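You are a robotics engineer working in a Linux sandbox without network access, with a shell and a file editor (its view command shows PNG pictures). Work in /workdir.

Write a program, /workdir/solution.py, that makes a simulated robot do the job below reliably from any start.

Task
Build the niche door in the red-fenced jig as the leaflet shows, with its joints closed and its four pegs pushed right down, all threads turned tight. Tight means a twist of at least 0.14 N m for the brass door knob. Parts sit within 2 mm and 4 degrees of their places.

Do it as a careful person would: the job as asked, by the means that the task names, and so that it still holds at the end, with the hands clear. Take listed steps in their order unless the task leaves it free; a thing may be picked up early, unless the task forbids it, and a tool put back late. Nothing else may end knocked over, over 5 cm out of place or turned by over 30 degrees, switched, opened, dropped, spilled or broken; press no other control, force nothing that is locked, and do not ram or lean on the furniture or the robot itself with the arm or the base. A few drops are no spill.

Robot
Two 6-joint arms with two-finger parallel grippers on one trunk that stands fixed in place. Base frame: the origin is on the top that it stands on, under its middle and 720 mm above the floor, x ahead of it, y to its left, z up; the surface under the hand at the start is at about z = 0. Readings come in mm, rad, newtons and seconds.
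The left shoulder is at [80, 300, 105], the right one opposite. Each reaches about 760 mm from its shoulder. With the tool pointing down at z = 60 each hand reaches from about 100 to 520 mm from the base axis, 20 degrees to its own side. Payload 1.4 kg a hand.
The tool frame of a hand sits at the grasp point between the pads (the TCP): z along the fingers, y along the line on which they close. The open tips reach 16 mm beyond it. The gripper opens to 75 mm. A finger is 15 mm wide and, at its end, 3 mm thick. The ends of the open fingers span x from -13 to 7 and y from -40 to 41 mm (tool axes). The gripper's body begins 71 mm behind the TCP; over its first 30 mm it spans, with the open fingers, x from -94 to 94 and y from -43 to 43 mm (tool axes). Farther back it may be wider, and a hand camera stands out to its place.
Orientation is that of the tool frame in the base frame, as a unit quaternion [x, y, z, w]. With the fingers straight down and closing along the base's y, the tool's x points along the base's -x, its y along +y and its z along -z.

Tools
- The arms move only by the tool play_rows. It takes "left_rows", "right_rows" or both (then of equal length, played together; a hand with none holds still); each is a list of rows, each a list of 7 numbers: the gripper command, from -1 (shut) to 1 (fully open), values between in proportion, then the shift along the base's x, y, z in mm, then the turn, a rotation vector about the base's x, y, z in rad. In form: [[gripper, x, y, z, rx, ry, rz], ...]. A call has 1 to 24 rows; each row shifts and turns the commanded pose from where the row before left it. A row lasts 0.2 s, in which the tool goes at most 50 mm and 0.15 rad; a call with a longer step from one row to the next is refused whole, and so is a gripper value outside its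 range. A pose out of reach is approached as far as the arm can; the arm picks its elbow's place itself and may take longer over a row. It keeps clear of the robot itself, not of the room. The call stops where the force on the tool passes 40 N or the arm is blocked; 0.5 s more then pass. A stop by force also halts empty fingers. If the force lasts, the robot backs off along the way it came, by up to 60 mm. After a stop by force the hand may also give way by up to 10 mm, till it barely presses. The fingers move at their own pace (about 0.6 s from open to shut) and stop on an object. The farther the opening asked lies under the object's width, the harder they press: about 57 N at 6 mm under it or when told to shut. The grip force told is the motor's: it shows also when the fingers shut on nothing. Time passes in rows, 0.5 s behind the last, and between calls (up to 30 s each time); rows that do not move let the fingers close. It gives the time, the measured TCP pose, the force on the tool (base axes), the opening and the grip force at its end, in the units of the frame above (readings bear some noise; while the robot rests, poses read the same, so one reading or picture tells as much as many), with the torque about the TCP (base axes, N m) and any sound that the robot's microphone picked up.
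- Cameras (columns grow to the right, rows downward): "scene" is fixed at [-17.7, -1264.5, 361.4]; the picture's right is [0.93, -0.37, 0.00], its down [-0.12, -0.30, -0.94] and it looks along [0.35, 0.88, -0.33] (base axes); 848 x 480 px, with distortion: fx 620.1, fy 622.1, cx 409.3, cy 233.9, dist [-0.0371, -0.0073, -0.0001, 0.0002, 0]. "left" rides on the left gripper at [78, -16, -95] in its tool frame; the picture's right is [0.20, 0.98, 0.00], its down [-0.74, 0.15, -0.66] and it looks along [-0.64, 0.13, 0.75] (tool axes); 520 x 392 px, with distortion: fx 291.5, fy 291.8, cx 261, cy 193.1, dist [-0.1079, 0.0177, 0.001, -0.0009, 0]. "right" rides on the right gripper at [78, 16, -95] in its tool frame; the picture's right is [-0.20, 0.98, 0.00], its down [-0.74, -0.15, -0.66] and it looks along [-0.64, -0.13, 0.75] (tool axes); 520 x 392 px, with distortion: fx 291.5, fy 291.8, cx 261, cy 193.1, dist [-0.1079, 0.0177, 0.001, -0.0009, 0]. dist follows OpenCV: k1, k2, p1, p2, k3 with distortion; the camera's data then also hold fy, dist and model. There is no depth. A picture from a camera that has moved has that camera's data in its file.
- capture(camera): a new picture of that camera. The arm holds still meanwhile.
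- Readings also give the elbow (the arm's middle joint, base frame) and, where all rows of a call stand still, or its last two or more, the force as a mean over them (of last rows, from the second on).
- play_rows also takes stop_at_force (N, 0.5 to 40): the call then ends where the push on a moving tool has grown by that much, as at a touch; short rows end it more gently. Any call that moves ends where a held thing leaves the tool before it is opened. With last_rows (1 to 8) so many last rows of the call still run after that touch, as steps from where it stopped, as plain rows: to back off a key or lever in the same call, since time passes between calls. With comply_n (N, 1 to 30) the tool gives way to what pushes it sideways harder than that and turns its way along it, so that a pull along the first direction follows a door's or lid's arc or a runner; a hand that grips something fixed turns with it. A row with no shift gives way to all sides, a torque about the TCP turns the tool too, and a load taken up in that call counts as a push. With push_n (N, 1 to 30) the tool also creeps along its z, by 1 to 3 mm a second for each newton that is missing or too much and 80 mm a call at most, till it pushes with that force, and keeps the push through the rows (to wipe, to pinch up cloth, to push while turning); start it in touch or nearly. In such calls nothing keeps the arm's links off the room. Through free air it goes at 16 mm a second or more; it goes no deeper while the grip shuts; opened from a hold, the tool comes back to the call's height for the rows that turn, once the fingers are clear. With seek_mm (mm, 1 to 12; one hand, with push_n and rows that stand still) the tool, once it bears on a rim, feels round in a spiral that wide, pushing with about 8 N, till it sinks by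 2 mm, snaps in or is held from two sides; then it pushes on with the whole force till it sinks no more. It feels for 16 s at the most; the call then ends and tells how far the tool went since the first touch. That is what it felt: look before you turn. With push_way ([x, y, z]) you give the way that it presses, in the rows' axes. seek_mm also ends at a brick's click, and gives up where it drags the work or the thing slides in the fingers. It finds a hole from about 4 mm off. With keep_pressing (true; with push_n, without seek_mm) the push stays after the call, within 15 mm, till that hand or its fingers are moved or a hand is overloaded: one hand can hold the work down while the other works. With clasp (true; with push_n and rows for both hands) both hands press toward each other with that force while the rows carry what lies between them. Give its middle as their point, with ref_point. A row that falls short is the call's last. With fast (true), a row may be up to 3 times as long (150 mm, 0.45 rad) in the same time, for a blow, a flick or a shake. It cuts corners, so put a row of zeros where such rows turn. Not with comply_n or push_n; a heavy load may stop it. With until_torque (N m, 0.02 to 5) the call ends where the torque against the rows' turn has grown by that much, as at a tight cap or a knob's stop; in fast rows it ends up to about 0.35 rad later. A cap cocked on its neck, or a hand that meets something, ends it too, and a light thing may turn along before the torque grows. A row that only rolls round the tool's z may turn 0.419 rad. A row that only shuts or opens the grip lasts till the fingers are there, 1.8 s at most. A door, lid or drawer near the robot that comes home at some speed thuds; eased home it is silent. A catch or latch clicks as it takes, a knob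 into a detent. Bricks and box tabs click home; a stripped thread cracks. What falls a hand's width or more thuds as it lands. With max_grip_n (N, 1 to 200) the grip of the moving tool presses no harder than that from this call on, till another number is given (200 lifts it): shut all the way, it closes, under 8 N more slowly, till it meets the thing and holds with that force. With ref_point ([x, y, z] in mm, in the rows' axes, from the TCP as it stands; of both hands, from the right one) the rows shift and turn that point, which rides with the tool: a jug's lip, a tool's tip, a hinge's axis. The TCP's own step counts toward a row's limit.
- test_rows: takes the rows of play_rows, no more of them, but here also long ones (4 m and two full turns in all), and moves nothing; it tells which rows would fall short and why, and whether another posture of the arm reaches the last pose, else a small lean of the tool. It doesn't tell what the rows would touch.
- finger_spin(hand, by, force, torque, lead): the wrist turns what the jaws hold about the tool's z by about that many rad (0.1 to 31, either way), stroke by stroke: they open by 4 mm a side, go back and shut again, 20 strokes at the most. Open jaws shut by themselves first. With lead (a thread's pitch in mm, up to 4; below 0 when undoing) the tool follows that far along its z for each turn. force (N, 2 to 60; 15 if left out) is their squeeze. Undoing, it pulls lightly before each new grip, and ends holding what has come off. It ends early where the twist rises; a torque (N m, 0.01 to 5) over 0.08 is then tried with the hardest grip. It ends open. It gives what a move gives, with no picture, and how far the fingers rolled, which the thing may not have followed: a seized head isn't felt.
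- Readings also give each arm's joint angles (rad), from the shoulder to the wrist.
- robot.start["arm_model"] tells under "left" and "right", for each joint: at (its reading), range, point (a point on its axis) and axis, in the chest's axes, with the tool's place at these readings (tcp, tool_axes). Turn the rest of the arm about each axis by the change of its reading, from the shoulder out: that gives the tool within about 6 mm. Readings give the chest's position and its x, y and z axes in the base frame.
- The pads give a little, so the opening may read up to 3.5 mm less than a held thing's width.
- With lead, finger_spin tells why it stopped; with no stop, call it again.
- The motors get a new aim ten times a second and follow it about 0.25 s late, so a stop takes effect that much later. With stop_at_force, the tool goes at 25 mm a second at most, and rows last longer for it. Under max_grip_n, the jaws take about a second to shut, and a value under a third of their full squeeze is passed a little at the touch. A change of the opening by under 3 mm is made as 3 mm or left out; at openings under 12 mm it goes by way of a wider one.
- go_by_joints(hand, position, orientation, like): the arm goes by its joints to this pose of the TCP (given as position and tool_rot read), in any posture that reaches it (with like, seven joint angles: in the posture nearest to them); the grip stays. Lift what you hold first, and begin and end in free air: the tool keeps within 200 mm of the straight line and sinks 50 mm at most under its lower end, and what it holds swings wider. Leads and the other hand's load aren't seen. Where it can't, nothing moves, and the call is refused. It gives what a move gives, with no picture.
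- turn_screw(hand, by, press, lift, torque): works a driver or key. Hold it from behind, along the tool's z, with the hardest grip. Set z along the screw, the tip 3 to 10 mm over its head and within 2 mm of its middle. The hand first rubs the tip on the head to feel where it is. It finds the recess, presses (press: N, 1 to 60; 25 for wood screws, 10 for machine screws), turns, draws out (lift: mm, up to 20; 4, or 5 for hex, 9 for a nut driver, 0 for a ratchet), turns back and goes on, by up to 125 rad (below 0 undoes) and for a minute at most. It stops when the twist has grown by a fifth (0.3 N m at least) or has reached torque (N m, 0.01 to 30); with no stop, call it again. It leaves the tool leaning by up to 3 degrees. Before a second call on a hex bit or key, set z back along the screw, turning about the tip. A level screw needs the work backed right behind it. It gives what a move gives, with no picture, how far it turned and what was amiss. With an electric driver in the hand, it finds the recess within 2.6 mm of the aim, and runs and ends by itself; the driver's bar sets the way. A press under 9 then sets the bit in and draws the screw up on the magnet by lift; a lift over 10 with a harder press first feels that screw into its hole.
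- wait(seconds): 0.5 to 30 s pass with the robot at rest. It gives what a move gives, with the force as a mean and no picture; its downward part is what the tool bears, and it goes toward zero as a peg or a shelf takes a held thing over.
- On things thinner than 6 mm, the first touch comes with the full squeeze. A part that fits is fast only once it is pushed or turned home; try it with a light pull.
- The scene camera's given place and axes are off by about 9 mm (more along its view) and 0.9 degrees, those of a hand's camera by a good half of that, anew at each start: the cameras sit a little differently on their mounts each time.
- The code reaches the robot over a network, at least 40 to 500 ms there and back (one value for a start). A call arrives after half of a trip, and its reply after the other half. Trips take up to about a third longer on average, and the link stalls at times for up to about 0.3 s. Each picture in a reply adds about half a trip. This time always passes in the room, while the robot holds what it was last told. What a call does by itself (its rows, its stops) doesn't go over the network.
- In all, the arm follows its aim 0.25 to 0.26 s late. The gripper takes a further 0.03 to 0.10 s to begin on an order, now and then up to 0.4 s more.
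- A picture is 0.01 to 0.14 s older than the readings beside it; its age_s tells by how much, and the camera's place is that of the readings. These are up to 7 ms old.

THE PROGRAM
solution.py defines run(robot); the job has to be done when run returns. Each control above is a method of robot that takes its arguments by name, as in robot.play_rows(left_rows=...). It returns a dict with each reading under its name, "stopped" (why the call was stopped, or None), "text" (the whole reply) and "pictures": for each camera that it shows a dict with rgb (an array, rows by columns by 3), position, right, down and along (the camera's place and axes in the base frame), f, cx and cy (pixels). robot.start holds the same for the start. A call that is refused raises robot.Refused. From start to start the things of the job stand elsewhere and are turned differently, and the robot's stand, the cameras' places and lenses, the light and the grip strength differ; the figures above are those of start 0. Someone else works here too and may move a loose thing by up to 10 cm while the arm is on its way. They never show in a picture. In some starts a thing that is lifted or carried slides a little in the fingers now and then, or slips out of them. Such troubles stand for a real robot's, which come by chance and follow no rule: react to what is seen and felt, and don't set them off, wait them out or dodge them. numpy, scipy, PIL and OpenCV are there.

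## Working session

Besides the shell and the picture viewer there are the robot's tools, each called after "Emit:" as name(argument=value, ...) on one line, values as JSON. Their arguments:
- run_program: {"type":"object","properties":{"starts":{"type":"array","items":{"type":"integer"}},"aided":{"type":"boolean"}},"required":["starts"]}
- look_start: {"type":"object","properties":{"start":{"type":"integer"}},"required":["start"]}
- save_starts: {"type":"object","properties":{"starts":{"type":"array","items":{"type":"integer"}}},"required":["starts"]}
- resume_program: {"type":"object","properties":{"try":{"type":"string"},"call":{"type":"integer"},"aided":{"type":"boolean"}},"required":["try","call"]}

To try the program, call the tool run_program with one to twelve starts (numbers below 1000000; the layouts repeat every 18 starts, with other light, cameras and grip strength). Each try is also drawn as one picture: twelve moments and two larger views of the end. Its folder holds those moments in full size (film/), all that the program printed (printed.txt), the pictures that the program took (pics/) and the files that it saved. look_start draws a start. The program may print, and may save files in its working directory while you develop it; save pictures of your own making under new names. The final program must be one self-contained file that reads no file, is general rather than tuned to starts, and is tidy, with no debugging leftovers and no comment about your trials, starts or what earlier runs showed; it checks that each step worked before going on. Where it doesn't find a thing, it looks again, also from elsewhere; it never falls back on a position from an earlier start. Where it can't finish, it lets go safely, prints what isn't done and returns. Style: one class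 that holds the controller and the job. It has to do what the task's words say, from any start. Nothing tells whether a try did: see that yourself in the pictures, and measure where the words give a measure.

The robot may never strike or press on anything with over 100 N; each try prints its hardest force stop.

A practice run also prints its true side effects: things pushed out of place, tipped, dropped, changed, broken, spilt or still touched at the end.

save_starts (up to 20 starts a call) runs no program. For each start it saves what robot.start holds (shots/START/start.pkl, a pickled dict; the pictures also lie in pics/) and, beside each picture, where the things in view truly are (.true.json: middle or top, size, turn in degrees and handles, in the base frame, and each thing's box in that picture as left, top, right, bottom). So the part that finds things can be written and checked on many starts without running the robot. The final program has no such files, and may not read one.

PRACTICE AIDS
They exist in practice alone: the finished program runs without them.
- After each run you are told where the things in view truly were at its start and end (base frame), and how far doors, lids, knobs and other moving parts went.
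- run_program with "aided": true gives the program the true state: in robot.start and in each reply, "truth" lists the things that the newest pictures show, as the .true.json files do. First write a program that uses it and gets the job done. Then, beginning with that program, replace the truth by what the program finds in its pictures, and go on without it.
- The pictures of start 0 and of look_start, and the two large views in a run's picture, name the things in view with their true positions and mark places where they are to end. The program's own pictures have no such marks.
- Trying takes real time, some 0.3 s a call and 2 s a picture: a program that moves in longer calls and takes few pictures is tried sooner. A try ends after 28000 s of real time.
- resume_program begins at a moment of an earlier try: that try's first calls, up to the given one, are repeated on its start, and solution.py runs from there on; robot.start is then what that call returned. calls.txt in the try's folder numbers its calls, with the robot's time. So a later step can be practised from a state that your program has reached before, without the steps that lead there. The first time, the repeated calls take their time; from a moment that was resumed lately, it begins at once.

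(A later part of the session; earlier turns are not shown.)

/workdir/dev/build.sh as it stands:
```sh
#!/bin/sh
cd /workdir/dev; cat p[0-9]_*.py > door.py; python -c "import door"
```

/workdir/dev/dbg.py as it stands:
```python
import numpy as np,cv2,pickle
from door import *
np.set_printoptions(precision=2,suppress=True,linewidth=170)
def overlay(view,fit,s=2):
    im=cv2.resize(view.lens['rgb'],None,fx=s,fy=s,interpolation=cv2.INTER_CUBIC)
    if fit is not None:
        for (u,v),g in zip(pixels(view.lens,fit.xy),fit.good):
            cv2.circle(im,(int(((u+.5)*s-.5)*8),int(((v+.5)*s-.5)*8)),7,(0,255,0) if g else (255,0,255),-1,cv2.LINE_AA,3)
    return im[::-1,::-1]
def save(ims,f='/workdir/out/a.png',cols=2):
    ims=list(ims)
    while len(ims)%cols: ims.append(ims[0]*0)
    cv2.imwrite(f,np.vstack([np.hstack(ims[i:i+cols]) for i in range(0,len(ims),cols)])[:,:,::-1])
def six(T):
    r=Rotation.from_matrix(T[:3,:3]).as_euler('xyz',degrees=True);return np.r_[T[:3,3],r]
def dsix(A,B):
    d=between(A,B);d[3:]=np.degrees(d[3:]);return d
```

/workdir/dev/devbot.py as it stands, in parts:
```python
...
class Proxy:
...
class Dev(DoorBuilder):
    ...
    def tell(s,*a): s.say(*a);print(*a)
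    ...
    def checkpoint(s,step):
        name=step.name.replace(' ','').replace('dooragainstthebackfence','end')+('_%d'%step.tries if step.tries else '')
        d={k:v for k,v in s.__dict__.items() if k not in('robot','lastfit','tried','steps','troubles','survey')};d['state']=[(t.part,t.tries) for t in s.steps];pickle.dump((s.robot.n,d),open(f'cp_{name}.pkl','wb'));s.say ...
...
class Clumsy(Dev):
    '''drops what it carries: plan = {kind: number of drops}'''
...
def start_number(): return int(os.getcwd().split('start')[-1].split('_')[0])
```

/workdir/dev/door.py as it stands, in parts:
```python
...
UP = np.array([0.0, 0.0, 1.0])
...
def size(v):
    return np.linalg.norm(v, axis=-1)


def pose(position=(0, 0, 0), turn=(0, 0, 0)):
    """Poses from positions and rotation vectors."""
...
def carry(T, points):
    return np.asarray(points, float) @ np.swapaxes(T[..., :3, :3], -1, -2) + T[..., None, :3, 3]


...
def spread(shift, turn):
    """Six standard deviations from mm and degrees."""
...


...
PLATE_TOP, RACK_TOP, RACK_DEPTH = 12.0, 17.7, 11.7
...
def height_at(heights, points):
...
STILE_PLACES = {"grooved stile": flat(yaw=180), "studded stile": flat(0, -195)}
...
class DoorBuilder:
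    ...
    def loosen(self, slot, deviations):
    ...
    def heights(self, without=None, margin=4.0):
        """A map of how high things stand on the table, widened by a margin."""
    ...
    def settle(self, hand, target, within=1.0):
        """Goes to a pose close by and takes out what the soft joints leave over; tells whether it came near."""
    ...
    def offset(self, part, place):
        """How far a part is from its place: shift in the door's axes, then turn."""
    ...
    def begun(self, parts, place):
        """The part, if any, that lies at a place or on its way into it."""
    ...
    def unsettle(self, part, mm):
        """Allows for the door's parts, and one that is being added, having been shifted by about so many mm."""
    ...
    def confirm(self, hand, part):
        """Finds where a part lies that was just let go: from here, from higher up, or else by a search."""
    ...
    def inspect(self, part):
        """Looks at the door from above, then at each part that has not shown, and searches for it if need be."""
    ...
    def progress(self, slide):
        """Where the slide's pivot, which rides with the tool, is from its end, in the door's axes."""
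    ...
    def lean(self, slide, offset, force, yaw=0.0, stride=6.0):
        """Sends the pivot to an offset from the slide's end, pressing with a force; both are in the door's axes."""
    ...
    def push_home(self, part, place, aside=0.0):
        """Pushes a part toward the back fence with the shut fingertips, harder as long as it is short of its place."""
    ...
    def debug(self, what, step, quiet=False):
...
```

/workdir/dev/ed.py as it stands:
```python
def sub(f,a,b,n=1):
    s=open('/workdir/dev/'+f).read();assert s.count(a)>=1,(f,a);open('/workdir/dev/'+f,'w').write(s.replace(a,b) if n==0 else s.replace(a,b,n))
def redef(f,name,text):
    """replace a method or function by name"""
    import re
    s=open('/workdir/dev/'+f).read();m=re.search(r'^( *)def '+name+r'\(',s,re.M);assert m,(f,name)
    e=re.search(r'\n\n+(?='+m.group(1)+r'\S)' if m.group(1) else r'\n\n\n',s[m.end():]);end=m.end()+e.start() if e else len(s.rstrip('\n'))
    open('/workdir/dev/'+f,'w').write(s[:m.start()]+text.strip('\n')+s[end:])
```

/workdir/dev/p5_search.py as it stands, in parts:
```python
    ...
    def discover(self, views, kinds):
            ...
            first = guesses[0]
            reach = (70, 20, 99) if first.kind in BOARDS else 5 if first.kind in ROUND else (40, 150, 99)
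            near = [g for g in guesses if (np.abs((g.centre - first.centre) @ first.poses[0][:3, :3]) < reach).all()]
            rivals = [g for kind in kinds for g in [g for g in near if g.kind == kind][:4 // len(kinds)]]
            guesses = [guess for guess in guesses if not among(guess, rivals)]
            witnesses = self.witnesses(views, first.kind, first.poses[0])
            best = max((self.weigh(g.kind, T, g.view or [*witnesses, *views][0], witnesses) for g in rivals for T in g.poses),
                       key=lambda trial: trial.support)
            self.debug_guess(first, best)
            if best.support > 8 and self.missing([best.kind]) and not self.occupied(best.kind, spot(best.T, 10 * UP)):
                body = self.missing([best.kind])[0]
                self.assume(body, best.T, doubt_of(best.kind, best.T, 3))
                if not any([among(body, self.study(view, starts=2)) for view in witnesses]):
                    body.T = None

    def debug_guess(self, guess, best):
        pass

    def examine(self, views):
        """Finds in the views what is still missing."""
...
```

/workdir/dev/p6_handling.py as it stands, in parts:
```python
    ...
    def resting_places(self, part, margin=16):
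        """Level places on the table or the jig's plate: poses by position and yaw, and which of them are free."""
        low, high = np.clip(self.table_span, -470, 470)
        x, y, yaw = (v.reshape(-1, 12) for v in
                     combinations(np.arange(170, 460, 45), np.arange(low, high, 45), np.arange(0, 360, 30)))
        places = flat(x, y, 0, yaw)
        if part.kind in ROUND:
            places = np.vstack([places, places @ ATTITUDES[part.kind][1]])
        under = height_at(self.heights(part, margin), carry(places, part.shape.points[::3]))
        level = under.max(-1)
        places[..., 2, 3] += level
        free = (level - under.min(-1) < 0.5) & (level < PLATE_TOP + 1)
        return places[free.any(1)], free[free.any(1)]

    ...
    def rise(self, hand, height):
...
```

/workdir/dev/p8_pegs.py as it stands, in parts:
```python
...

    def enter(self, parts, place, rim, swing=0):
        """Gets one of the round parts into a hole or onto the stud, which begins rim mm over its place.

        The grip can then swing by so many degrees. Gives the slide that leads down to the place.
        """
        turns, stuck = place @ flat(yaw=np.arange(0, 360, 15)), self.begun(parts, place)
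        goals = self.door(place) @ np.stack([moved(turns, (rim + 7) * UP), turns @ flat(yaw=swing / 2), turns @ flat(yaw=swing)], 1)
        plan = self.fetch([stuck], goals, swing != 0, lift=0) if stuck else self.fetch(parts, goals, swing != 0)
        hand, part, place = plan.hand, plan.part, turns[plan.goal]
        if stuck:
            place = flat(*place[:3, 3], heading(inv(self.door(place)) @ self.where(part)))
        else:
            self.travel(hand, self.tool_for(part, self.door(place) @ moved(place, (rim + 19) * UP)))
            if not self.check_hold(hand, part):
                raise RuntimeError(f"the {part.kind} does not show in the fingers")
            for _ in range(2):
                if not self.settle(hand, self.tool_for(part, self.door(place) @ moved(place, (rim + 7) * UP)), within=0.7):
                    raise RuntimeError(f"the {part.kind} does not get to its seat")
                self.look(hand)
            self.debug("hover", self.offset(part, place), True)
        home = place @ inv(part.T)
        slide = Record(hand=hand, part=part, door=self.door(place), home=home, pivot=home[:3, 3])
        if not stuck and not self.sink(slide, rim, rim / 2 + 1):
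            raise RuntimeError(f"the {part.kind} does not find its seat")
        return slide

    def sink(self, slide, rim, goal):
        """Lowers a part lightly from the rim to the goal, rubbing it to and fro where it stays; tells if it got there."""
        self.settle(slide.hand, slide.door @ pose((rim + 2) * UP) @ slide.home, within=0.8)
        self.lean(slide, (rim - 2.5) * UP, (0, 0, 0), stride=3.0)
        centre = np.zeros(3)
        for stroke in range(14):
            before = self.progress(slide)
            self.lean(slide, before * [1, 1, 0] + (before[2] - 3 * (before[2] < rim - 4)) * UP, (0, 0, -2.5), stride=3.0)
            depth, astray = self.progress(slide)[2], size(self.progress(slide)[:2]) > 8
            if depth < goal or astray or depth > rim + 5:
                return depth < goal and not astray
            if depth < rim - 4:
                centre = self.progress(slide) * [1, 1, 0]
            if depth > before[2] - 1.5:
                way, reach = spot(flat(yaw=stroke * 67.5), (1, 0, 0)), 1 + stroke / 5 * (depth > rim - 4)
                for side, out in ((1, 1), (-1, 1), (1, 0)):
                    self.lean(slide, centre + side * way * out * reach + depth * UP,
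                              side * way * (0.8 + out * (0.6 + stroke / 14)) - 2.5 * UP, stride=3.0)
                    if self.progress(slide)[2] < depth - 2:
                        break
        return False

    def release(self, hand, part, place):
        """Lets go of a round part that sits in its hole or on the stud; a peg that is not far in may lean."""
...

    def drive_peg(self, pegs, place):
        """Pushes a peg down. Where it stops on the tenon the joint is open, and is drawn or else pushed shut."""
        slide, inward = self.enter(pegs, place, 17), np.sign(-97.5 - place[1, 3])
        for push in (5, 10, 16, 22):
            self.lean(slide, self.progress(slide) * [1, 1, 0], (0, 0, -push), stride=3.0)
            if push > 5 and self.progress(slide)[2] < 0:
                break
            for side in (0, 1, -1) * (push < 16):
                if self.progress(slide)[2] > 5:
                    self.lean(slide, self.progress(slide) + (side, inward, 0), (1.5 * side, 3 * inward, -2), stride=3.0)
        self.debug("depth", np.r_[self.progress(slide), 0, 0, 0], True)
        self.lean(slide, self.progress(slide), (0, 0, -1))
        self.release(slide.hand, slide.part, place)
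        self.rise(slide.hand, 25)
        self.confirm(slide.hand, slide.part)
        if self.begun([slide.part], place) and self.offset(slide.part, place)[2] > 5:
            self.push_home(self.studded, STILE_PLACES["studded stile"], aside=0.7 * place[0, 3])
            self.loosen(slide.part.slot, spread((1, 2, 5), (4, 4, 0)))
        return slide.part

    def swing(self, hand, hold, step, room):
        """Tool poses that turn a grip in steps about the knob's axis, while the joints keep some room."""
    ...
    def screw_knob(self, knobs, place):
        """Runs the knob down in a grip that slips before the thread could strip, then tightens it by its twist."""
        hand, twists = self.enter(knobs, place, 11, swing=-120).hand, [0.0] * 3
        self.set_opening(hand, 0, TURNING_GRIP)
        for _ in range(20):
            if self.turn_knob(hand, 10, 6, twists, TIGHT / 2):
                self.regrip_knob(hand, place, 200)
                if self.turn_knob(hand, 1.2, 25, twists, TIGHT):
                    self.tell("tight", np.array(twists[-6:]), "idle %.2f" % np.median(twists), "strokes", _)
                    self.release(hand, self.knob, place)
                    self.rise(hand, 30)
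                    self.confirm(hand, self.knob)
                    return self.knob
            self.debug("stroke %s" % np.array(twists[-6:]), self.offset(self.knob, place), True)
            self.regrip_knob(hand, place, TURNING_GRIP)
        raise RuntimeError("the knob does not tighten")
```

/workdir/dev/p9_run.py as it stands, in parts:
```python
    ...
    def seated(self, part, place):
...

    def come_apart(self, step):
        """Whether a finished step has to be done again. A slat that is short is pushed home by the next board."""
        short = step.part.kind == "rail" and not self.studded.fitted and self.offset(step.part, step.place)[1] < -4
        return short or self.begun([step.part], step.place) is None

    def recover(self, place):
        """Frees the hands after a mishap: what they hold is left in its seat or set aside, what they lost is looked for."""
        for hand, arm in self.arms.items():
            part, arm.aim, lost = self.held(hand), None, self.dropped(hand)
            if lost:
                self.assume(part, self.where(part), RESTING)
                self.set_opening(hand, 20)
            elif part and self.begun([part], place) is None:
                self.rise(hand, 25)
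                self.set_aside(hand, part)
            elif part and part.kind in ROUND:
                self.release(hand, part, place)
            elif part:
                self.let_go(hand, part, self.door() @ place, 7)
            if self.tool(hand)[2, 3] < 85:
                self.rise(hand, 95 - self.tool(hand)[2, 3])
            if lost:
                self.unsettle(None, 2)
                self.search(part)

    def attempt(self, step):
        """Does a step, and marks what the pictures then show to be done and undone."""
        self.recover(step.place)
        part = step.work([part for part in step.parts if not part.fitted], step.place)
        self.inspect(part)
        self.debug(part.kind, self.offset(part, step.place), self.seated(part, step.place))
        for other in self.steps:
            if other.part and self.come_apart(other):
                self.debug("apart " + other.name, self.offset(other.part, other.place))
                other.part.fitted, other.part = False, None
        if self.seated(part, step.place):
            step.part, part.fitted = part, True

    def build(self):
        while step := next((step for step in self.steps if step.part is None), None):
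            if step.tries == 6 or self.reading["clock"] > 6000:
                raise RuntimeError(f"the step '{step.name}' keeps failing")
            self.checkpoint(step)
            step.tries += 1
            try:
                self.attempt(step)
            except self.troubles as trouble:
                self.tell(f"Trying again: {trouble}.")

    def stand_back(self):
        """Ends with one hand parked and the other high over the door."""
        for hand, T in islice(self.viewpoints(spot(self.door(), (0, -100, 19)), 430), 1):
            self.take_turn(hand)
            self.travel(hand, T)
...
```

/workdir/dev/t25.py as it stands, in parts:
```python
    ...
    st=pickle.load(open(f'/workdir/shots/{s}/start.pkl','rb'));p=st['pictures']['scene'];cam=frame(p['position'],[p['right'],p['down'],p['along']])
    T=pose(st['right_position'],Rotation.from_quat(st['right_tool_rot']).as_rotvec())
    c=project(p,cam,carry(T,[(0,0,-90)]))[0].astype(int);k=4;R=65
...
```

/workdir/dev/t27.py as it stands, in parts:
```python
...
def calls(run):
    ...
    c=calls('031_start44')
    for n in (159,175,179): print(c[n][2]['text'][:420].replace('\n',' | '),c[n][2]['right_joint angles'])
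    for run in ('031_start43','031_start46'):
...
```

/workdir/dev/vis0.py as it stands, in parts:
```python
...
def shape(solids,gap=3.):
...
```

```bash
cd /workdir/dev; cat > /tmp/e.py <<'EOF'
from ed import *
redef('p8_pegs.py','sink','''
    def sink(self, slide, rim, goal):
        """Lowers a part from the rim to the goal; tells whether it got there.

        Where it stays on the rim it is stroked across, only toward the back fence: the other way opens the joints.
        """
        for x, stops in [(0, (0, 3.5))] + [(x, (-4.5, 0, 4.5)) for x in (0, 2, -2, 4, -4, 1, -1, 3, -3)]:
            self.settle(slide.hand, slide.door @ pose((x, stops[0], rim + 2)) @ slide.home, within=0.8)
            self.lean(slide, (x, stops[0], rim - 2.5), (0, 0, 0), stride=3.0)
            for y in stops:
                depth = self.progress(slide)[2]
                self.lean(slide, (x, y, depth), (0, 1.3 * (y > stops[0]), -2.5), stride=3.0)
                for push in (4, 5, 6):
                    self.lean(slide, self.progress(slide) - UP, (0, 0.4, -push), stride=3.0)
                    before, depth = depth, self.progress(slide)[2]
                    if not goal < depth < rim + 5:
                        return depth < rim and size(self.progress(slide)[:2]) < 9
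                    if depth > before - 0.8:
                        break
            self.lean(slide, self.progress(slide) * [1, 1, 0] + (rim + 2) * UP, (0, 0, 0), stride=3.0)
        return False
''')
sub('p8_pegs.py','self.sink(slide, rim, rim / 2 + 1)','self.sink(slide, rim, 0.87 * rim - 3)')
redef('p8_pegs.py','drive_peg','''
    def drive_peg(self, pegs, place):
        """Pushes a peg down. Where it stops on the tenon the joint is open, and is drawn or else pushed shut."""
        slide = self.enter(pegs, place, 17, 11.7)
        for push in (5, 10, 16, 22):
            self.lean(slide, self.progress(slide) * [1, 1, 0], (0, 0, -push), stride=3.0)
            if push > 5 and self.progress(slide)[2] < 0:
                break
            for side in (0, 1, -1) * (push < 16):
                if self.progress(slide)[2] > 5:
                    self.lean(slide, self.progress(slide) + (side, 1, 0), (1.5 * side, 3, -2), stride=3.0)
        self.debug("depth", np.r_[self.progress(slide), 0, 0, 0], True)
        self.lean(slide, self.progress(slide), (0, 0, -1))
        self.release(slide.hand, slide.part, place)
        self.rise(slide.hand, 25)
        self.confirm(slide.hand, slide.part)
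        if self.begun([slide.part], place) and self.offset(slide.part, place)[2] > 5:
            self.push_home(self.studded, STILE_PLACES["studded stile"], aside=0.7 * place[0, 3])
            self.loosen(slide.part.slot, spread((1, 2, 5), (4, 4, 0)))
        return slide.part
''')
sub('p8_pegs.py','self.sink(slide, rim, 0.87 * rim - 3)','self.sink(slide, rim, goal)')
sub('p8_pegs.py','''    def enter(self, parts, place, rim, swing=0):
        """Gets one of the round parts into a hole or onto the stud, which begins rim mm over its place.
''','''    def enter(self, parts, place, rim, goal, swing=0):
        """Gets one of the round parts into a hole or onto the stud, from its rim to a goal, both in mm over its place.
''')
sub('p8_pegs.py','self.enter(knobs, place, 11, swing=-120)','self.enter(knobs, place, 11, 6.5, swing=-120)')
redef('p9_run.py','come_apart','''
    def come_apart(self, step):
        """Whether a finished step has to be done again. A slat that is short is pushed home by the next board."""
        gap = -self.offset(step.part, step.place)[1]
        if step.part.kind == "rail" and not self.studded.fitted and gap > 4:
            return True
        if step.part is self.studded and not all(peg.fitted for peg in self.pegs) and gap > 2.2:
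            return True
        return self.begun([step.part], step.place) is None
''')
redef('p9_run.py','attempt','''
    def take_stock(self, part=None):
        """Inspects the door, and marks the steps that have come undone."""
        self.inspect(part)
        undone = [step for step in self.steps if step.part and self.come_apart(step)]
        for step in undone:
            self.debug("apart " + step.name, self.offset(step.part, step.place))
            step.part.fitted, step.part = False, None
        return undone

    def attempt(self, step, after_mishap):
        """Does a step, and marks it as done if the pictures then show it to be."""
        if after_mishap:
            self.recover(step.place)
            if self.take_stock():
                return
        part = step.work([part for part in step.parts if not part.fitted], step.place)
        self.take_stock(part)
        self.debug(part.kind, self.offset(part, step.place), self.seated(part, step.place))
        if self.seated(part, step.place):
            step.part, part.fitted = part, True
''')
redef('p9_run.py','build','''
    def build(self):
        mishap = False
        while step := next((step for step in self.steps if step.part is None), None):
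            if step.tries == 7 or self.reading["clock"] > 6000:
                raise RuntimeError(f"the step '{step.name}' keeps failing")
            self.checkpoint(step)
            step.tries += 1
            try:
                self.attempt(step, mishap)
                mishap = False
            except self.troubles as trouble:
                self.tell(f"Trying again: {trouble}.")
                mishap = True
''')
sub('p9_run.py','''                self.unsettle(None, 2)
''','''                self.unsettle(None, 2)
''')
redef('p5_search.py','debug_guess','''
    def debug_guess(self, guess, best):
        pass
''')
sub('p6_handling.py','''        under = height_at(self.heights(part, margin), carry(places, part.shape.points[::3]))
        level = under.max(-1)
        places[..., 2, 3] += level
        free = (level - under.min(-1) < 0.5) & (level < PLATE_TOP + 1)''','''        outline = carry(places, part.shape.points[::3])
        level = height_at(self.heights(part, margin), outline).max(-1)
        places[..., 2, 3] += level
        free = (level - height_at(self.heights(part, margin=0), outline).min(-1) < 0.5) & (level < PLATE_TOP + 1)''')
EOF
PYTHONPATH=. python /tmp/e.py && ./build.sh; cd ..; export OMP_NUM_THREADS=1 OPENBLAS_NUM_THREADS=1; python dev/t14.py 2>&1 | cut -c1-220 | sort -n
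```

```text
0 R R R R R R R L R R32 R32R
1 R R!7 R R R28 R R L R R32 R
2 R35 RR L L L R L L L L RL
3 R R R R28R LR R R L R32 L40 R
4 R35 RR L L L R L L L L R32L
5 R35 RR L L L R L L L L RL
6 RR35 RR L L L R L L L L R
7 R35 R L L L R L L L L RL
8 R35 R28 L L L R L L L L RL
9 R35 RR L L LL R L L L L RL
10 R R R LR LR R R L R L40 R51R
11 R35 R L L LL RL L L L L RL
12 RL R L L LL RL L L L L RL
13 RL RR L L LL R L L L L RL
14 R R R LR LR NONE[array([ 592., -640.,   32.])] R L R L40 R
15 L R L L L RR L L L L RL
16 R35 R L L L R L L L L LL
17 R R35R R R LR R R R R LR47 R
```

```bash
cd /workdir/dev; cat > /tmp/e.py <<'EOF'
from ed import *
redef('p9_run.py','attempt','''
    def attempt(self, step):
        """Does a step, and marks it as done if the pictures then show it to be."""
        parts = [part for part in step.parts if not part.fitted]
        if step.tries > 1:
            self.recover(step.place)
            if self.take_stock(self.begun(parts, step.place)):
                return
        part = step.work(parts, step.place)
        self.take_stock(part)
        self.debug(part.kind, self.offset(part, step.place), self.seated(part, step.place))
        if self.seated(part, step.place):
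            step.part, part.fitted = part, True
''')
redef('p9_run.py','build','''
    def build(self):
        while step := next((step for step in self.steps if step.part is None), None):
            if step.tries == 7 or self.reading["clock"] > 6000:
                raise RuntimeError(f"the step '{step.name}' keeps failing")
            self.checkpoint(step)
            step.tries += 1
            try:
                self.attempt(step)
            except self.troubles as trouble:
                self.tell(f"Trying again: {trouble}.")
''')
sub('p9_run.py','def take_stock(self, part=None):','def take_stock(self, part):')
EOF
PYTHONPATH=. python /tmp/e.py && ./build.sh; cd ..
cat > solution.py <<'EOF'
import sys
sys.path.insert(0,'/workdir/dev')
from devbot import *
def run(robot):
    n=start_number();Proxy.budget=1900
    Clumsy.drops={38:{'peg':1,'knob':1},40:{'peg':2},48:{'knob':1,'studded stile':1}}.get(n,{})
    b=Clumsy(robot)
    try: b.run()
    except Exception: b.tell(traceback.format_exc()[-600:])
EOF
```

```text
(no output)
```

Emit:
run_program(starts=[53,46,49,38,40,48], aided=true)

```text
start 53: the program ran to its end; ended at 1451 s after 862 calls; force stops 0; side effects: none; picture: runs/036_start53/film.png
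truly, at the start (base frame, mm): studded door stile middle [337.0, -498.0, 15.0], turned -96.0 degrees; door rail middle [267.0, -588.0, 10.0], turned -3.0 degrees; door rail middle [375.0, -773.0, 10.0], turned -80.0 degrees; beadboard slat middle [199.0, -74.0, 8.0], turned -76.0 degrees; beadboard slat middle [261.0, 37.0, 8.0], turned 90.0 degrees; beadboard slat middle [273.0, 160.0, 8.0], turned 122.0 degrees; walnut peg middle [484.0, 88.0, 5.0], turned -87.0 degrees; walnut peg middle [378.0, -5.0, 18.0], turned 108.0 degrees; walnut peg middle [358.0, -56.0, 18.0], turned 17.0 degrees; walnut peg middle [313.0, -68.0, 18.0], turned 69.0 degrees; brass door knob middle [507.0, -429.0, 14.0], turned 47.0 degrees; grooved door stile middle [340.0, -167.0, 22.0], turned -90.0 degrees; leaflet middle [650.0, -234.0, 133.0], turned -90.0 degrees
truly, at the end (base frame, mm): studded door stile middle [339.0, -362.0, 27.0], turned -90.0 degrees; door rail middle [442.0, -264.0, 22.0], turned 90.0 degrees; door rail middle [237.0, -264.0, 22.0], turned -90.0 degrees; beadboard slat middle [339.0, -212.0, 20.0], turned -90.0 degrees; beadboard slat middle [339.0, -262.0, 20.0], turned -90.0 degrees; beadboard slat middle [339.0, -312.0, 20.0], turned -90.0 degrees; walnut peg middle [236.0, -355.0, 32.0], turned -11.0 degrees; walnut peg middle [443.0, -355.0, 32.0], turned 45.0 degrees; walnut peg middle [236.0, -173.0, 32.0], turned -72.0 degrees; walnut peg middle [443.0, -174.0, 32.0], turned -15.0 degrees; brass door knob middle [339.0, -362.0, 45.0], turned -97.0 degrees; grooved door stile middle [339.0, -167.0, 22.0], turned -90.0 degrees
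Trying again: the left arm was stopped: stopped in row 12 (left hand): the held thing left the tool; the commanded pose is now the measured one.
search slat [225.  16.  51.]
found [234.  28.   0.  -0.   0.  93.]
hold slat True [2.7 0.3 2.6 0.4 0.  0.3]
/workdir/dev/door.py:1310: UserWarning: Gimbal lock detected. Setting third angle to zero since it is not possible to uniquely determine all angles.
  plan = self.plan(parts, goals, upright)
Trying again: the right arm was stopped: out of reach.
search peg [ 231. -357.   26.]
found [ 231. -357.   14.   -0.   -0.   -1.]
tight [0.29 0.48 0.42 0.46 0.47 0.63] idle 0.05 strokes 9
The door is built.

start 46: the program ran to its end; ended at 1488 s after 835 calls; force stops 0; side effects: none; picture: runs/036_start46/film.png
truly, at the start (base frame, mm): studded door stile middle [274.0, -395.0, 15.0], turned -90.0 degrees; door rail middle [334.0, -682.0, 10.0], turned -137.0 degrees; door rail middle [251.0, -503.0, 10.0], turned -26.0 degrees; beadboard slat middle [298.0, 55.0, 8.0], turned -103.0 degrees; beadboard slat middle [395.0, 266.0, 8.0], turned 178.0 degrees; beadboard slat middle [297.0, 339.0, 8.0], turned 179.0 degrees; walnut peg middle [537.0, 51.0, 18.0], turned -45.0 degrees; walnut peg middle [358.0, 125.0, 18.0], turned -41.0 degrees; walnut peg middle [416.0, 106.0, 18.0], turned 26.0 degrees; walnut peg middle [428.0, -7.0, 18.0], turned 46.0 degrees; leaflet middle [625.0, -216.0, 133.0], turned -79.0 degrees; grooved door stile middle [340.0, -67.0, 22.0], turned -90.0 degrees
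truly, at the end (base frame, mm): studded door stile middle [339.0, -262.0, 27.0], turned -90.0 degrees; door rail middle [237.0, -164.0, 22.0], turned -90.0 degrees; door rail middle [442.0, -164.0, 22.0], turned 90.0 degrees; beadboard slat middle [339.0, -112.0, 20.0], turned -90.0 degrees; beadboard slat middle [339.0, -212.0, 20.0], turned -90.0 degrees; beadboard slat middle [339.0, -162.0, 20.0], turned -90.0 degrees; walnut peg middle [236.0, -255.0, 32.0], turned -107.0 degrees; walnut peg middle [236.0, -74.0, 32.0], turned -3.0 degrees; walnut peg middle [443.0, -255.0, 32.0], turned -15.0 degrees; walnut peg middle [443.0, -74.0, 32.0], turned 45.0 degrees; brass door knob middle [339.0, -262.0, 45.0], turned 56.0 degrees; grooved door stile middle [340.0, -67.0, 22.0], turned -90.0 degrees
tight [ 0.4  -0.02  0.12  0.29  0.49  0.77] idle 0.04 strokes 9
The door is built.

start 49: the program ran to its end; ended at 1406 s after 809 calls; force stops 0; side effects: none; picture: runs/036_start49/film.png
truly, at the start (base frame, mm): studded door stile middle [242.0, -95.0, 15.0], turned -103.0 degrees; door rail middle [223.0, -203.0, 10.0], turned 0.0 degrees; door rail middle [366.0, -357.0, 10.0], turned 152.0 degrees; beadboard slat middle [227.0, 346.0, 8.0], turned -87.0 degrees; beadboard slat middle [323.0, 462.0, 8.0], turned -92.0 degrees; beadboard slat middle [303.0, 594.0, 8.0], turned 135.0 degrees; walnut peg middle [558.0, 500.0, 18.0], turned 119.0 degrees; walnut peg middle [503.0, 393.0, 18.0], turned -73.0 degrees; walnut peg middle [467.0, 394.0, 18.0], turned 151.0 degrees; walnut peg middle [479.0, 427.0, 18.0], turned 40.0 degrees; brass door knob middle [409.0, -205.0, 14.0], turned 53.0 degrees; grooved door stile middle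 [340.0, 233.0, 22.0], turned -90.0 degrees
truly, at the end (base frame, mm): studded door stile middle [339.0, 38.0, 27.0], turned -90.0 degrees; door rail middle [237.0, 136.0, 22.0], turned -90.0 degrees; door rail middle [441.0, 136.0, 22.0], turned 90.0 degrees; beadboard slat middle [339.0, 138.0, 20.0], turned -90.0 degrees; beadboard slat middle [339.0, 188.0, 20.0], turned -90.0 degrees; beadboard slat middle [339.0, 89.0, 20.0], turned -90.0 degrees; walnut peg middle [442.0, 45.0, 32.0], turned 106.0 degrees; walnut peg middle [235.0, 45.0, 32.0], turned -142.0 degrees; walnut peg middle [442.0, 226.0, 32.0], turned 124.0 degrees; walnut peg middle [235.0, 226.0, 32.0], turned 111.0 degrees; brass door knob middle [339.0, 38.0, 45.0], turned 68.0 degrees; grooved door stile middle [339.0, 233.0, 22.0], turned -90.0 degrees
search peg [531. 395.   5.]
found [495. 395.  -0.  -0.  -0.  70.]
tight [0.36 0.01 0.07 0.25 0.37 0.58] idle 0.04 strokes 10
The door is built.

start 38: the program ran to its end; ended at 1623 s after 814 calls; force stops 0; side effects: none; picture: runs/036_start38/film.png
truly, at the start (base frame, mm): studded door stile middle [240.0, -141.0, 15.0], turned -86.0 degrees; door rail middle [344.0, -229.0, 10.0], turned 6.0 degrees; door rail middle [343.0, -370.0, 10.0], turned 30.0 degrees; beadboard slat middle [311.0, 326.0, 8.0], turned -82.0 degrees; beadboard slat middle [191.0, 435.0, 8.0], turned -105.0 degrees; beadboard slat middle [241.0, 635.0, 8.0], turned 47.0 degrees; walnut peg middle [489.0, 517.0, 18.0], turned -22.0 degrees; walnut peg middle [470.0, 443.0, 18.0], turned 76.0 degrees; walnut peg middle [579.0, 314.0, 18.0], turned 32.0 degrees; walnut peg middle [515.0, 317.0, 18.0], turned 107.0 degrees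; brass door knob middle [516.0, -228.0, 14.0], turned -48.0 degrees; grooved door stile middle [340.0, 233.0, 22.0], turned -90.0 degrees; leaflet middle [621.0, 66.0, 133.0], turned -102.0 degrees
truly, at the end (base frame, mm): studded door stile middle [339.0, 38.0, 27.0], turned -90.0 degrees; door rail middle [237.0, 136.0, 22.0], turned -90.0 degrees; door rail middle [442.0, 136.0, 22.0], turned 90.0 degrees; beadboard slat middle [339.0, 89.0, 20.0], turned -90.0 degrees; beadboard slat middle [339.0, 138.0, 20.0], turned -90.0 degrees; beadboard slat middle [339.0, 188.0, 20.0], turned -90.0 degrees; walnut peg middle [443.0, 45.0, 32.0], turned -15.0 degrees; walnut peg middle [442.0, 226.0, 32.0], turned -105.0 degrees; walnut peg middle [236.0, 45.0, 32.0], turned 11.0 degrees; walnut peg middle [235.0, 227.0, 32.0], turned 14.0 degrees; brass door knob middle [339.0, 38.0, 45.0], turned -6.0 degrees; grooved door stile middle [339.0, 233.0, 22.0], turned -90.0 degrees
hold rail True [ 1.8 -0.1  0.5 -0.1  3.6 -0.3]
hold rail True [-0.2 -0.4  4.4 -0.  -0.8  0.6]
Trying again: DROP peg w0.0 [456.0, 274.0, 37.0] yaw 53.0 tilt 0.
search peg [442. 233.  54.]
found [455. 278.  19.   0.   1. 162.]
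Trying again: DROP knob w0.0 [499.0, -209.0, 14.0] yaw -48.0 tilt 0.
search knob [ 472. -167.   69.]
found [ 502. -204.    0.   -0.   -0.  -86.]
tight [0.32 0.01 0.1  0.32 0.48 0.62] idle 0.04 strokes 9
The door is built.

start 40: the program ran to its end; ended at 1839 s after 930 calls; force stops 0; side effects: none; picture: runs/036_start40/film.png
truly, at the start (base frame, mm): studded door stile middle [306.0, -113.0, 15.0], turned -94.0 degrees; door rail middle [290.0, -199.0, 10.0], turned -1.0 degrees; door rail middle [271.0, -377.0, 10.0], turned -44.0 degrees; beadboard slat middle [262.0, 339.0, 8.0], turned -102.0 degrees; beadboard slat middle [272.0, 437.0, 8.0], turned -90.0 degrees; beadboard slat middle [171.0, 584.0, 8.0], turned -39.0 degrees; walnut peg middle [393.0, 553.0, 18.0], turned -126.0 degrees; walnut peg middle [586.0, 384.0, 18.0], turned 30.0 degrees; walnut peg middle [484.0, 303.0, 18.0], turned -44.0 degrees; walnut peg middle [400.0, 414.0, 18.0], turned -87.0 degrees; brass door knob middle [597.0, -220.0, 14.0], turned 16.0 degrees; grooved door stile middle [340.0, 233.0, 22.0], turned -90.0 degrees
truly, at the end (base frame, mm): studded door stile middle [340.0, 38.0, 27.0], turned -90.0 degrees; door rail middle [442.0, 136.0, 22.0], turned 90.0 degrees; door rail middle [237.0, 136.0, 22.0], turned -90.0 degrees; beadboard slat middle [339.0, 89.0, 20.0], turned -90.0 degrees; beadboard slat middle [339.0, 138.0, 20.0], turned -90.0 degrees; beadboard slat middle [339.0, 188.0, 20.0], turned -90.0 degrees; walnut peg middle [443.0, 45.0, 32.0], turned 15.0 degrees; walnut peg middle [236.0, 227.0, 32.0], turned 79.0 degrees; walnut peg middle [443.0, 226.0, 32.0], turned -61.0 degrees; walnut peg middle [236.0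, 45.0, 32.0], turned -15.0 degrees; brass door knob middle [340.0, 38.0, 45.0], turned 13.0 degrees; grooved door stile middle [340.0, 233.0, 22.0], turned -90.0 degrees
Trying again: DROP peg w0.0 [456.0, 310.0, 5.0] yaw -96.0 tilt 90.
search peg [444. 228.  55.]
found [475. 309.   5. 179.  90.  -8.]
Trying again: DROP peg w0.0 [456.0, 310.0, 5.0] yaw -96.0 tilt 90.
search peg [432. 267.  53.]
found [416. 310.   5.  10.  90. 160.]
search peg [442.  45.  13.]
found [442.  46.  13.  -0.  -0.   1.]
search peg [475. 309.   5.]
found [ 439.  313.    5. -179.   90.  175.]
search peg [235.  46.  14.]
found [235.  46.  14.  -0.  -0.  -2.]
Trying again: the left arm was stopped: stopped in row 5 (left hand): the held thing left the tool; the commanded pose is now the measured one.
search knob [355.  31.  31.]
found [338.  39.  31.  -0.  -0.  -0.]
tight [0.36 0.12 0.25 0.4  0.52 0.61] idle 0.19 strokes 0
The door is built.

start 48: the program ran to its end; ended at 1824 s after 1002 calls; force stops 0; side effects: none; picture: runs/036_start48/film.png
truly, at the start (base frame, mm): studded door stile middle [355.0, -90.0, 15.0], turned 89.0 degrees; door rail middle [215.0, -264.0, 10.0], turned -41.0 degrees; door rail middle [546.0, -277.0, 10.0], turned 89.0 degrees; beadboard slat middle [217.0, 336.0, 8.0], turned -103.0 degrees; beadboard slat middle [318.0, 431.0, 8.0], turned -90.0 degrees; beadboard slat middle [210.0, 520.0, 8.0], turned 80.0 degrees; walnut peg middle [406.0, 540.0, 18.0], turned -155.0 degrees; walnut peg middle [469.0, 431.0, 18.0], turned 139.0 degrees; walnut peg middle [475.0, 360.0, 18.0], turned -141.0 degrees; walnut peg middle [414.0, 350.0, 18.0], turned -102.0 degrees; brass door knob middle [391.0, -321.0, 14.0], turned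 81.0 degrees; grooved door stile middle [340.0, 233.0, 22.0], turned -90.0 degrees; leaflet middle [608.0, 181.0, 133.0], turned -92.0 degrees
truly, at the end (base frame, mm): studded door stile middle [340.0, 38.0, 27.0], turned -90.0 degrees; door rail middle [443.0, 136.0, 22.0], turned 90.0 degrees; door rail middle [237.0, 136.0, 22.0], turned -90.0 degrees; beadboard slat middle [340.0, 88.0, 20.0], turned -90.0 degrees; beadboard slat middle [340.0, 188.0, 20.0], turned -90.0 degrees; beadboard slat middle [340.0, 138.0, 20.0], turned -90.0 degrees; walnut peg middle [444.0, 45.0, 32.0], turned 180.0 degrees; walnut peg middle [237.0, 45.0, 32.0], turned 58.0 degrees; walnut peg middle [237.0, 227.0, 32.0], turned -57.0 degrees; walnut peg middle [444.0, 226.0, 32.0], turned -135.0 degrees; brass door knob middle [340.0, 38.0, 45.0], turned -63.0 degrees; grooved door stile middle [340.0, 233.0, 22.0], turned -90.0 degrees
Trying again: the right arm was stopped: stopped in row 9 (right hand): the held thing left the tool; the commanded pose is now the measured one.
search rail [ 296. -184.   51.]
found [ 289. -227.   -0.    0.    0.  -40.]
Trying again: the right arm was stopped: stopped in row 4 (right hand): the held thing left the tool; the commanded pose is now the measured one.
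search rail [289.  51.  58.]
found [ 305.   39.   12.    0.   -0. -149.]
hold slat True [-0.6  0.1  3.1  0.6 -0.4 -0. ]
hold slat True [-0.4  0.   2.4  0.2 -4.1 -0.2]
Trying again: DROP studded stile w0.0 [343.0, -96.0, 15.0] yaw 86.0 tilt 0.
search studded stile [ 322. -101.   50.]
found [346. -96.   0.  -0.   0. 176.]
Trying again: DROP knob w0.0 [331.0, -187.0, 14.0] yaw 81.0 tilt 0.
search knob [ 309. -156.   51.]
found [ 335. -187.   -0.    0.    0.   -0.]
tight [0.34 0.   0.19 0.28 0.42 0.59] idle 0.04 strokes 10
The door is built.
```

```bash
cd /workdir; cat dev/pegs.py; python dev/pegs.py 36 | cut -c1-170; n=$(grep "checkpoint knob_1" runs/036_start40/log.txt | awk '{print $4}'); python dev/lt.py 036_start40 $((n-16)) $((n+32)) knob studded| cut -c1-150 | grep -v "^weak\|^lean"
```

```text
import sys,re,glob
for d in sorted(sum([glob.glob(f'/workdir/runs/{int(a):03d}_*') for a in sys.argv[1:]],[])):
    on=False
    for l in open(d+'/log.txt'):
        if l.startswith('checkpoint'): name=l.split()[1]
        if l.startswith('hover'): on=True;o=[]
        elif on and 'lean' in l:
            m=re.findall(r'\[(.*?)\]',l);f=[float(x) for x in m[1].split()];p=[float(x) for x in m[2].split()]
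            o.append(('~' if f[0] or f[1] else '' if f[2]>-3 else '!')+'%.0f'%p[2])
        elif on and (l.startswith('depth') or l.startswith('Trying') or 'max_grip' in l): on=False;print(d[-6:],name,' '.join(o)[:150])
tart38 peg1_1 18 14 ~7 !-2 !-3
tart38 peg2 14 12 ~9 !-2 !-3
tart38 peg3 14 9 ~0 !-2 !-3
tart38 peg4 15 14 ~11 !-1 !-2
tart38 knob_1 10 6 ~5
tart40 peg1_2 16 12 ~4 !-3 !-4
tart40 peg2 16 14 ~10 !-1 !-1
tart40 peg3 17 14 ~4 !-2 !-4
tart40 peg4 18 15 ~14 ~13 ~6 !-1 !-3
tart40 knob 9 6 ~5
tart46 peg1 18 15 ~15 ~15 ~15 ~15 22 17 15 ~15 ~14 ~15 ~14 ~14 ~7 !-2 !-3
tart46 peg2 16 12 ~3 !-2 !-3
tart46 peg3 16 13 ~6 !-2 !-3
tart46 peg4 17 9 ~-2 !-2 !-4
tart46 knob 9 5 ~5
tart48 peg1 16 14 ~6 !-2 !-3
tart48 peg2 14 12 ~8 !-0 !-1
tart48 peg3 15 14 ~5 !-2 !-3
tart48 peg4 15 10 ~4 !-1 !-2
tart48 knob_1 8 5 ~4
tart49 peg1 15 13 ~13 ~8 !-3 !-3
tart49 peg2 15 14 ~9 !-2 !-2
tart49 peg3 16 14 ~7 !-2 !-3
tart49 peg4 15 11 ~5 !-2 !-2
tart49 knob 10 6 ~5
tart53 peg1 15 10 ~2 !-2 !-3
tart53 peg2 15 14 ~8 !-2 !-2
tart53 peg3 16 12 ~3 !1 !-0
tart53 peg4 16 14 ~10 !9 ~10 ~12 ~12
tart53 knob 9 6 ~5
#834 l n1 {max_grip_n: 20.0} F[-1.7 1.9 -0.4] w28.9  T: stil[340,38,27]-90 knob[340,38,46]-139
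#835 l n7 F[-0.9 0.7 0.3] w28.9  T: stil[340,37,27]-90 knob[340,37,46]-169
#836 l n8 F[-0.6 1. 0.1] w28.9  T: stil[340,38,27]-90 knob[340,38,46]152
#837 l n8 F[-2.4 3. -0.1] w28.9  T: knob[340,37,45]112
#838 l n8 F[-1. -0.6 0.2] w28.9  T: stil[340,37,27]-90 knob[340,37,45]72
#839 l n8 F[1.3 -1.1 2.8] w28.9  T: knob[340,38,45]33
#840 l n6 F[-0.3 -1.6 1.6] w28.1  T: knob[340,37,45]18
stroke [0.08 0.04 0.04 0.08 0.09 0.21] [0. -1. -0.3 -0.8 0. -149.4]
#841 l n1 F[-1. 0.8 0.2] w28.1  T: knob[340,37,45]19
#842 l n1 {max_grip_n: 200} F[-0.8 0.9 0.3] w44.5
#843 l n24 F[0.2 -0.6 0.6] w44.5
#844 l n21 F[0.1 -0.5 0.5] w44.5
#845 look l dtool [0.2 0.28 0.03 0.04 -0.06 0.04] [(jig,81,0.99),(groo,13,1.0),(stud,242,0.98),(knob,40,0.88),(leaf,17,1.0),(rail,19,1.0),(slat,57,0.6
#846 l n1 F[-0.9 0.1 -0.3] w44.5
#847 l n1 {max_grip_n: 20.0} F[0. -1.1 0.4] w28.9
#848 l n7 F[-0.9 1.2 1.1] w28.9  T: stil[340,37,27]-91 knob[340,37,45]12
#849 l n8 F[-1. 0.9 0.1] w27.7  T: stil[339,37,27]-91 knob[339,37,45]12
#850 l n8 F[-0.4 0.2 -0.2] w12.5 stopped in row 5 (left hand): the held thing left the tool; the commanded pose is now the measured one  T: stil[338,3
Trying again: the left arm was stopped: stopped in row 5 (left hand): the held thing left the tool; the commanded pose is now the measured one.
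checkpoint knob_1 call 850
#851 l n1 {max_grip_n: 200} F[1.1 -0.2 1.1] w19.8  T: stil[338,37,27]-90 knob[338,37,45]13
#852 l n4 F[0. 0.8 -0.8] w19.8
search knob [355. 31. 31.]
#853 l n13 F[-0.3 -0.9 0.] w0.0
#855 l n17 F[-1.7 0. -1.8] w0.0
#857 l n24 F[1. 0.8 1.2] w0.0
#858 l n7 F[-0.7 -0.7 -0.2] w0.0
#859 r n24 F[-0.2 0.1 -0.7] w0.0
#860 r n15 F[-0.5 0.5 -0.3] w0.0
#856 look l dtool [-0.56 -0.68 0.11 0.04 0.01 0.] [(jig,174,0.97),(stud,214,0.81),(leaf,69,1.0),(rail,48,1.0),(rail,85,0.99),(slat,142,0.97),(slat,297
#854 look l dtool [0.56 0.17 -0.08 -0.07 -0.05 0.1] [(jig,110,0.99),(groo,110,0.98),(stud,147,0.76),(leaf,47,0.98),(rail,115,0.99),(slat,249,0.88),(sl
#861 look r dtool [0.42 -0.28 0.09 -0.01 -0.09 -0.11] [(jig,341,0.99),(groo,156,1.0),(stud,281,0.88),(leaf,55,0.98),(rail,112,0.88),(rail,60,0.97),(sl
#854 look l dtool [0.47 0.24 -0.03 -0.08 -0.01 0.04] [(jig,110,0.99),(groo,111,0.98),(stud,121,1.0),(knob,39,0.87),(leaf,47,0.98),(rail,115,0.99),(sla
#861 look r dtool [0.03 0.03 0.05 -0.01 0.01 -0.01] [(jig,341,0.99),(groo,156,1.0),(stud,251,0.98),(knob,37,0.86),(leaf,55,0.98),(rail,112,0.88),(rail
#856 look l dtool [-0.69 -0.44 0.03 0.03 0.02 -0.06] [(jig,166,1.0),(stud,186,0.93),(knob,45,0.93),(leaf,69,1.0),(rail,49,0.98),(rail,84,1.0),(slat,20
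found [338. 39. 31. -0. -0. -0.]
#862 r n6 F[-0.4 -0.8 -0.3] w0.0
#863 look r dtool [0.38 0.1 0.59 0.06 0.01 -0.01] [(jig,265,0.98),(groo,154,0.98),(stud,145,0.99),(knob,43,0.77),(leaf,57,0.98),(rail,77,1.0),(rail,11
#864 r n5 F[0.2 0.2 1.2] w0.0
#865 look r dtool [-0.16 0.14 0.13 -0.04 0.04 -0.08] [(jig,510,0.84),(groo,98,0.98),(stud,262,0.98),(knob,48,0.79),(leaf,48,1.0),(rail,115,0.75),(rail
#866 r n24 F[0.6 -0.9 1.6] w0.0
#867 r n20 F[0.5 0.3 -0.3] w0.0
#868 l n24 F[-0.5 1. -0.3] w0.0
#869 l n6 F[-0.5 0.2 -1.2] w0.0
#870 look l dtool [0.56 0.28 -0.48 -0.02 0.01 0.12] [(jig,290,1.0),(groo,80,0.99),(stud,47,0.94),(leaf,65,1.0),(rail,107,0.97),(slat,88,0.95),(slat,73
plan knob [338.07 39.09 31.17 0.15] left cost 1.1 goal 3 rest None take [-0. -0. 24.8 0. -0. 60.] 0.0 s
#871 l n17 F[-0.4 0.6 -0.1] w50.2
#872 look l dtool [0.39 0.64 0.1 0.03 -0.04 0.14] [(jig,159,0.88),(groo,100,0.96),(stud,254,0.98),(knob,35,0.77),(leaf,19,1.0),(rail,86,0.88),(rail,68
#873 l n1 F[0.2 0. -0.2] w50.2
#874 l n3 F[-0.3 0.1 0.8] w50.2
#875 look l dtool [-0.33 -0.21 0.36 0. -0.03 -0.08] [(jig,95,0.8),(groo,41,0.95),(stud,243,0.98),(knob,38,0.74),(leaf,13,1.0),(rail,98,0.95),(rail,31,
#876 l n1 F[-1.9 0.9 0.] w50.2
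#877 l n1 F[-0.1 0. -0.1] w50.2
#878 l n1 F[0.3 0.3 0.8] w50.2
#879 l n1 {max_grip_n: 200} F[-0.1 1. 0.5] w28.1
#880 l n1 F[0. -0.2 -0.4] w28.1
#881 l n1 {max_grip_n: 20.0} F[-0.6 -0.3 -1.] w28.5  T: knob[339,37,45]13
#882 l n7 F[-0.1 -0.2 1.8] w28.9  T: stil[338,37,27]-91 knob[338,37,45]12
```

```bash
cd /workdir; n=$(grep "checkpoint peg4_1" runs/036_start53/log.txt | awk '{print $4}'); python dev/lt.py 036_start53 $((n-14)) $((n+6)) peg studded| cut -c1-190 | grep -v "^weak"; grep "^plan peg" runs/036_start53/log.txt | tail -4 | cut -c1-170; cd dev; python - <<EOF
from t27 import *
c=calls('036_start53');r=c[$n][2];t=r['text'];i=t.find('out of reach');print(t[i:i+200],r['right_joint angles'],r['right_position'],r['right_tool_rot'])
EOF
```

```text
#613 r n1 F[-0.4 -1. 0.] w7.9  T: stil[339,-362,27]-90 peg[236,-356,57]-14 peg[442,-355,32]50 peg[235,-173,32]-72 peg[442,-173,32]-16
#614 look r dtool [-0.08 -0.42 0.03 0.08 -0.01 0.02] [(jig,178,0.99),(groo,69,0.96),(stud,79,0.75),(rail,100,1.0),(slat,90,1.0),(slat,88,1.0),(slat,72,1.0),(peg,25,0.96)]
#615 r n1 F[0.6 0.4 0.] w7.9  T: peg[235,-356,56]-14t1
#616 look r dtool [0.02 -0.14 0.06 -0.01 -0.03 -0.08] [(jig,173,0.98),(groo,67,0.96),(stud,76,0.96),(rail,98,1.0),(slat,87,1.0),(slat,109,0.91),(slat,69,1.0),(peg,25,0.96)]
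hover [-0.2 -0.3 23.9 -0.1 -0. -0.1]
#617 r n1 F[0.5 -0.4 0.5] w7.9  T: peg[235,-355,52]-14t1
#618 r n1 F[-0.4 0.3 0.4] w7.9  T: peg[235,-355,50]-14t1
#619 r n1 F[0.2 0.4 -0.1] w7.9  T: peg[235,-355,51]-14t1
#620 r n2 F[-0.4 -0.4 0.1] w7.9  T: peg[236,-356,48]-14t1
lean [0. 0. 14.5] [0 0 0] 0.0 [0.2 -1. 15.5 -0.3 -0.1 -0.]
#621 r n2 F[0.1 0.4 -0.2] w7.9  T: peg[235,-355,46]-14t1
lean [0. 0. 15.5] [0. 0. -2.5] 0.0 [0.1 0.7 13.9 -0.4 0.2 0.1]
#622 r n3 F[2.4 -0.4 0.2] w7.9  T: stil[338,-362,27]-90 peg[235,-356,43]-14t1
lean [0.1 0.7 12.9] [0. 0.4 -4.] 0.0 [-0.5 0.2 10.1 -0.7 0.6 0.3]
#623 r n6 F[1.8 -0.3 1.1] w7.9  T: peg[235,-356,41]-14t1
lean [-0.5 0.2 0.] [0 0 -5] 0.0 [-0.7 0.1 8.6 -0.8 0.5 0.1]
#624 r n8 F[1. -0.8 -0.1] w7.9  T: peg[235,-355,43]-14t2 peg[442,-356,32]50
lean [-0.7 1.1 8.6] [0. 3. -2.] 0.0 [-0.6 1.2 10.4 -1. 0.6 0.2]
#625 r n2 F[0.1 -1.9 -0.1] w7.9  T: stil[339,-362,27]-90 peg[235,-355,44]-14t2
lean [0.4 2.2 10.4] [1.5 3. -2.] 0.0 [0.2 2.1 12.1 -1.3 0.6 0.2]
#626 r n3 F[2.3 -0.5 -1.3] w7.9  T: stil[338,-362,27]-90
lean [-0.8 3.1 12.1] [-1.5 3. -2.] 0.0 [-1.1 1. 12.1 -1.5 0.7 0.5]
#627 r n12 F[2.8 -1.1 -0.5] w7.9
Trying again: the right arm was stopped: out of reach.
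checkpoint peg4_1 call 627
#628 r n1 F[4. -0.1 0.] w7.9
#629 r n1 {max_grip_n: 200} F[-1.4 -1.3 0.] w23.9  T: peg[235,-356,32]-13
#630 r n3 F[-0.5 -0.7 -0.4] w23.9
#631 r n24 F[-0.2 -0.8 -0.3] w0.0
#632 r n5 F[0.2 0.2 1.] w0.0
#633 look r dtool [0.36 0.11 -0.04 0.03 0.07 -0.09] [(jig,281,0.98),(groo,125,1.0),(stud,171,0.95),(knob,27,0.89),(leaf,76,1.0),(rail,28,1.0),(rail,95,0.98),(slat,253,0.87),(slat,279,0.99),(
plan peg [375.18  -6.5    0.15  -2.2 ] right cost 0.9 goal 6 rest None take [  0.   -0.   37.8   0.   -0.  150. ] 0.0 s
plan peg [499.32  86.65   4.8    6.05] left cost 9.8 goal None rest [275.59 -56.     5.     0.  ] take [ -12.72   -0.     20.33    0.     75.   -180.  ] 0.1 s
plan peg [274.96 -54.38   4.99  32.08] right cost 3.7 goal 2 rest None take [ -11.21   -0.98   35.58   -0.     43.   -175.  ] 0.0 s
plan peg [ 231.11 -356.54   13.95   -0.56] right cost 0.7 goal 20 rest None take [-0.  -0.  37.8  0.  -0.  20. ] 0.0 s
out of reach, approached as far as the arm can: row 3 (row 3: the arm would meet the robot's body; short by 3.0 mm and 0.017 rad)
right joints allow a turn about the tool's z of: [0.0, -1.571]
chest p [-1.295, -0.358, 0.0, 2.656, 1.025, 0.908, 1.23] [218.2, -362.8, 60.1] [0.906, 0.257, 0.327, -0.075]
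```

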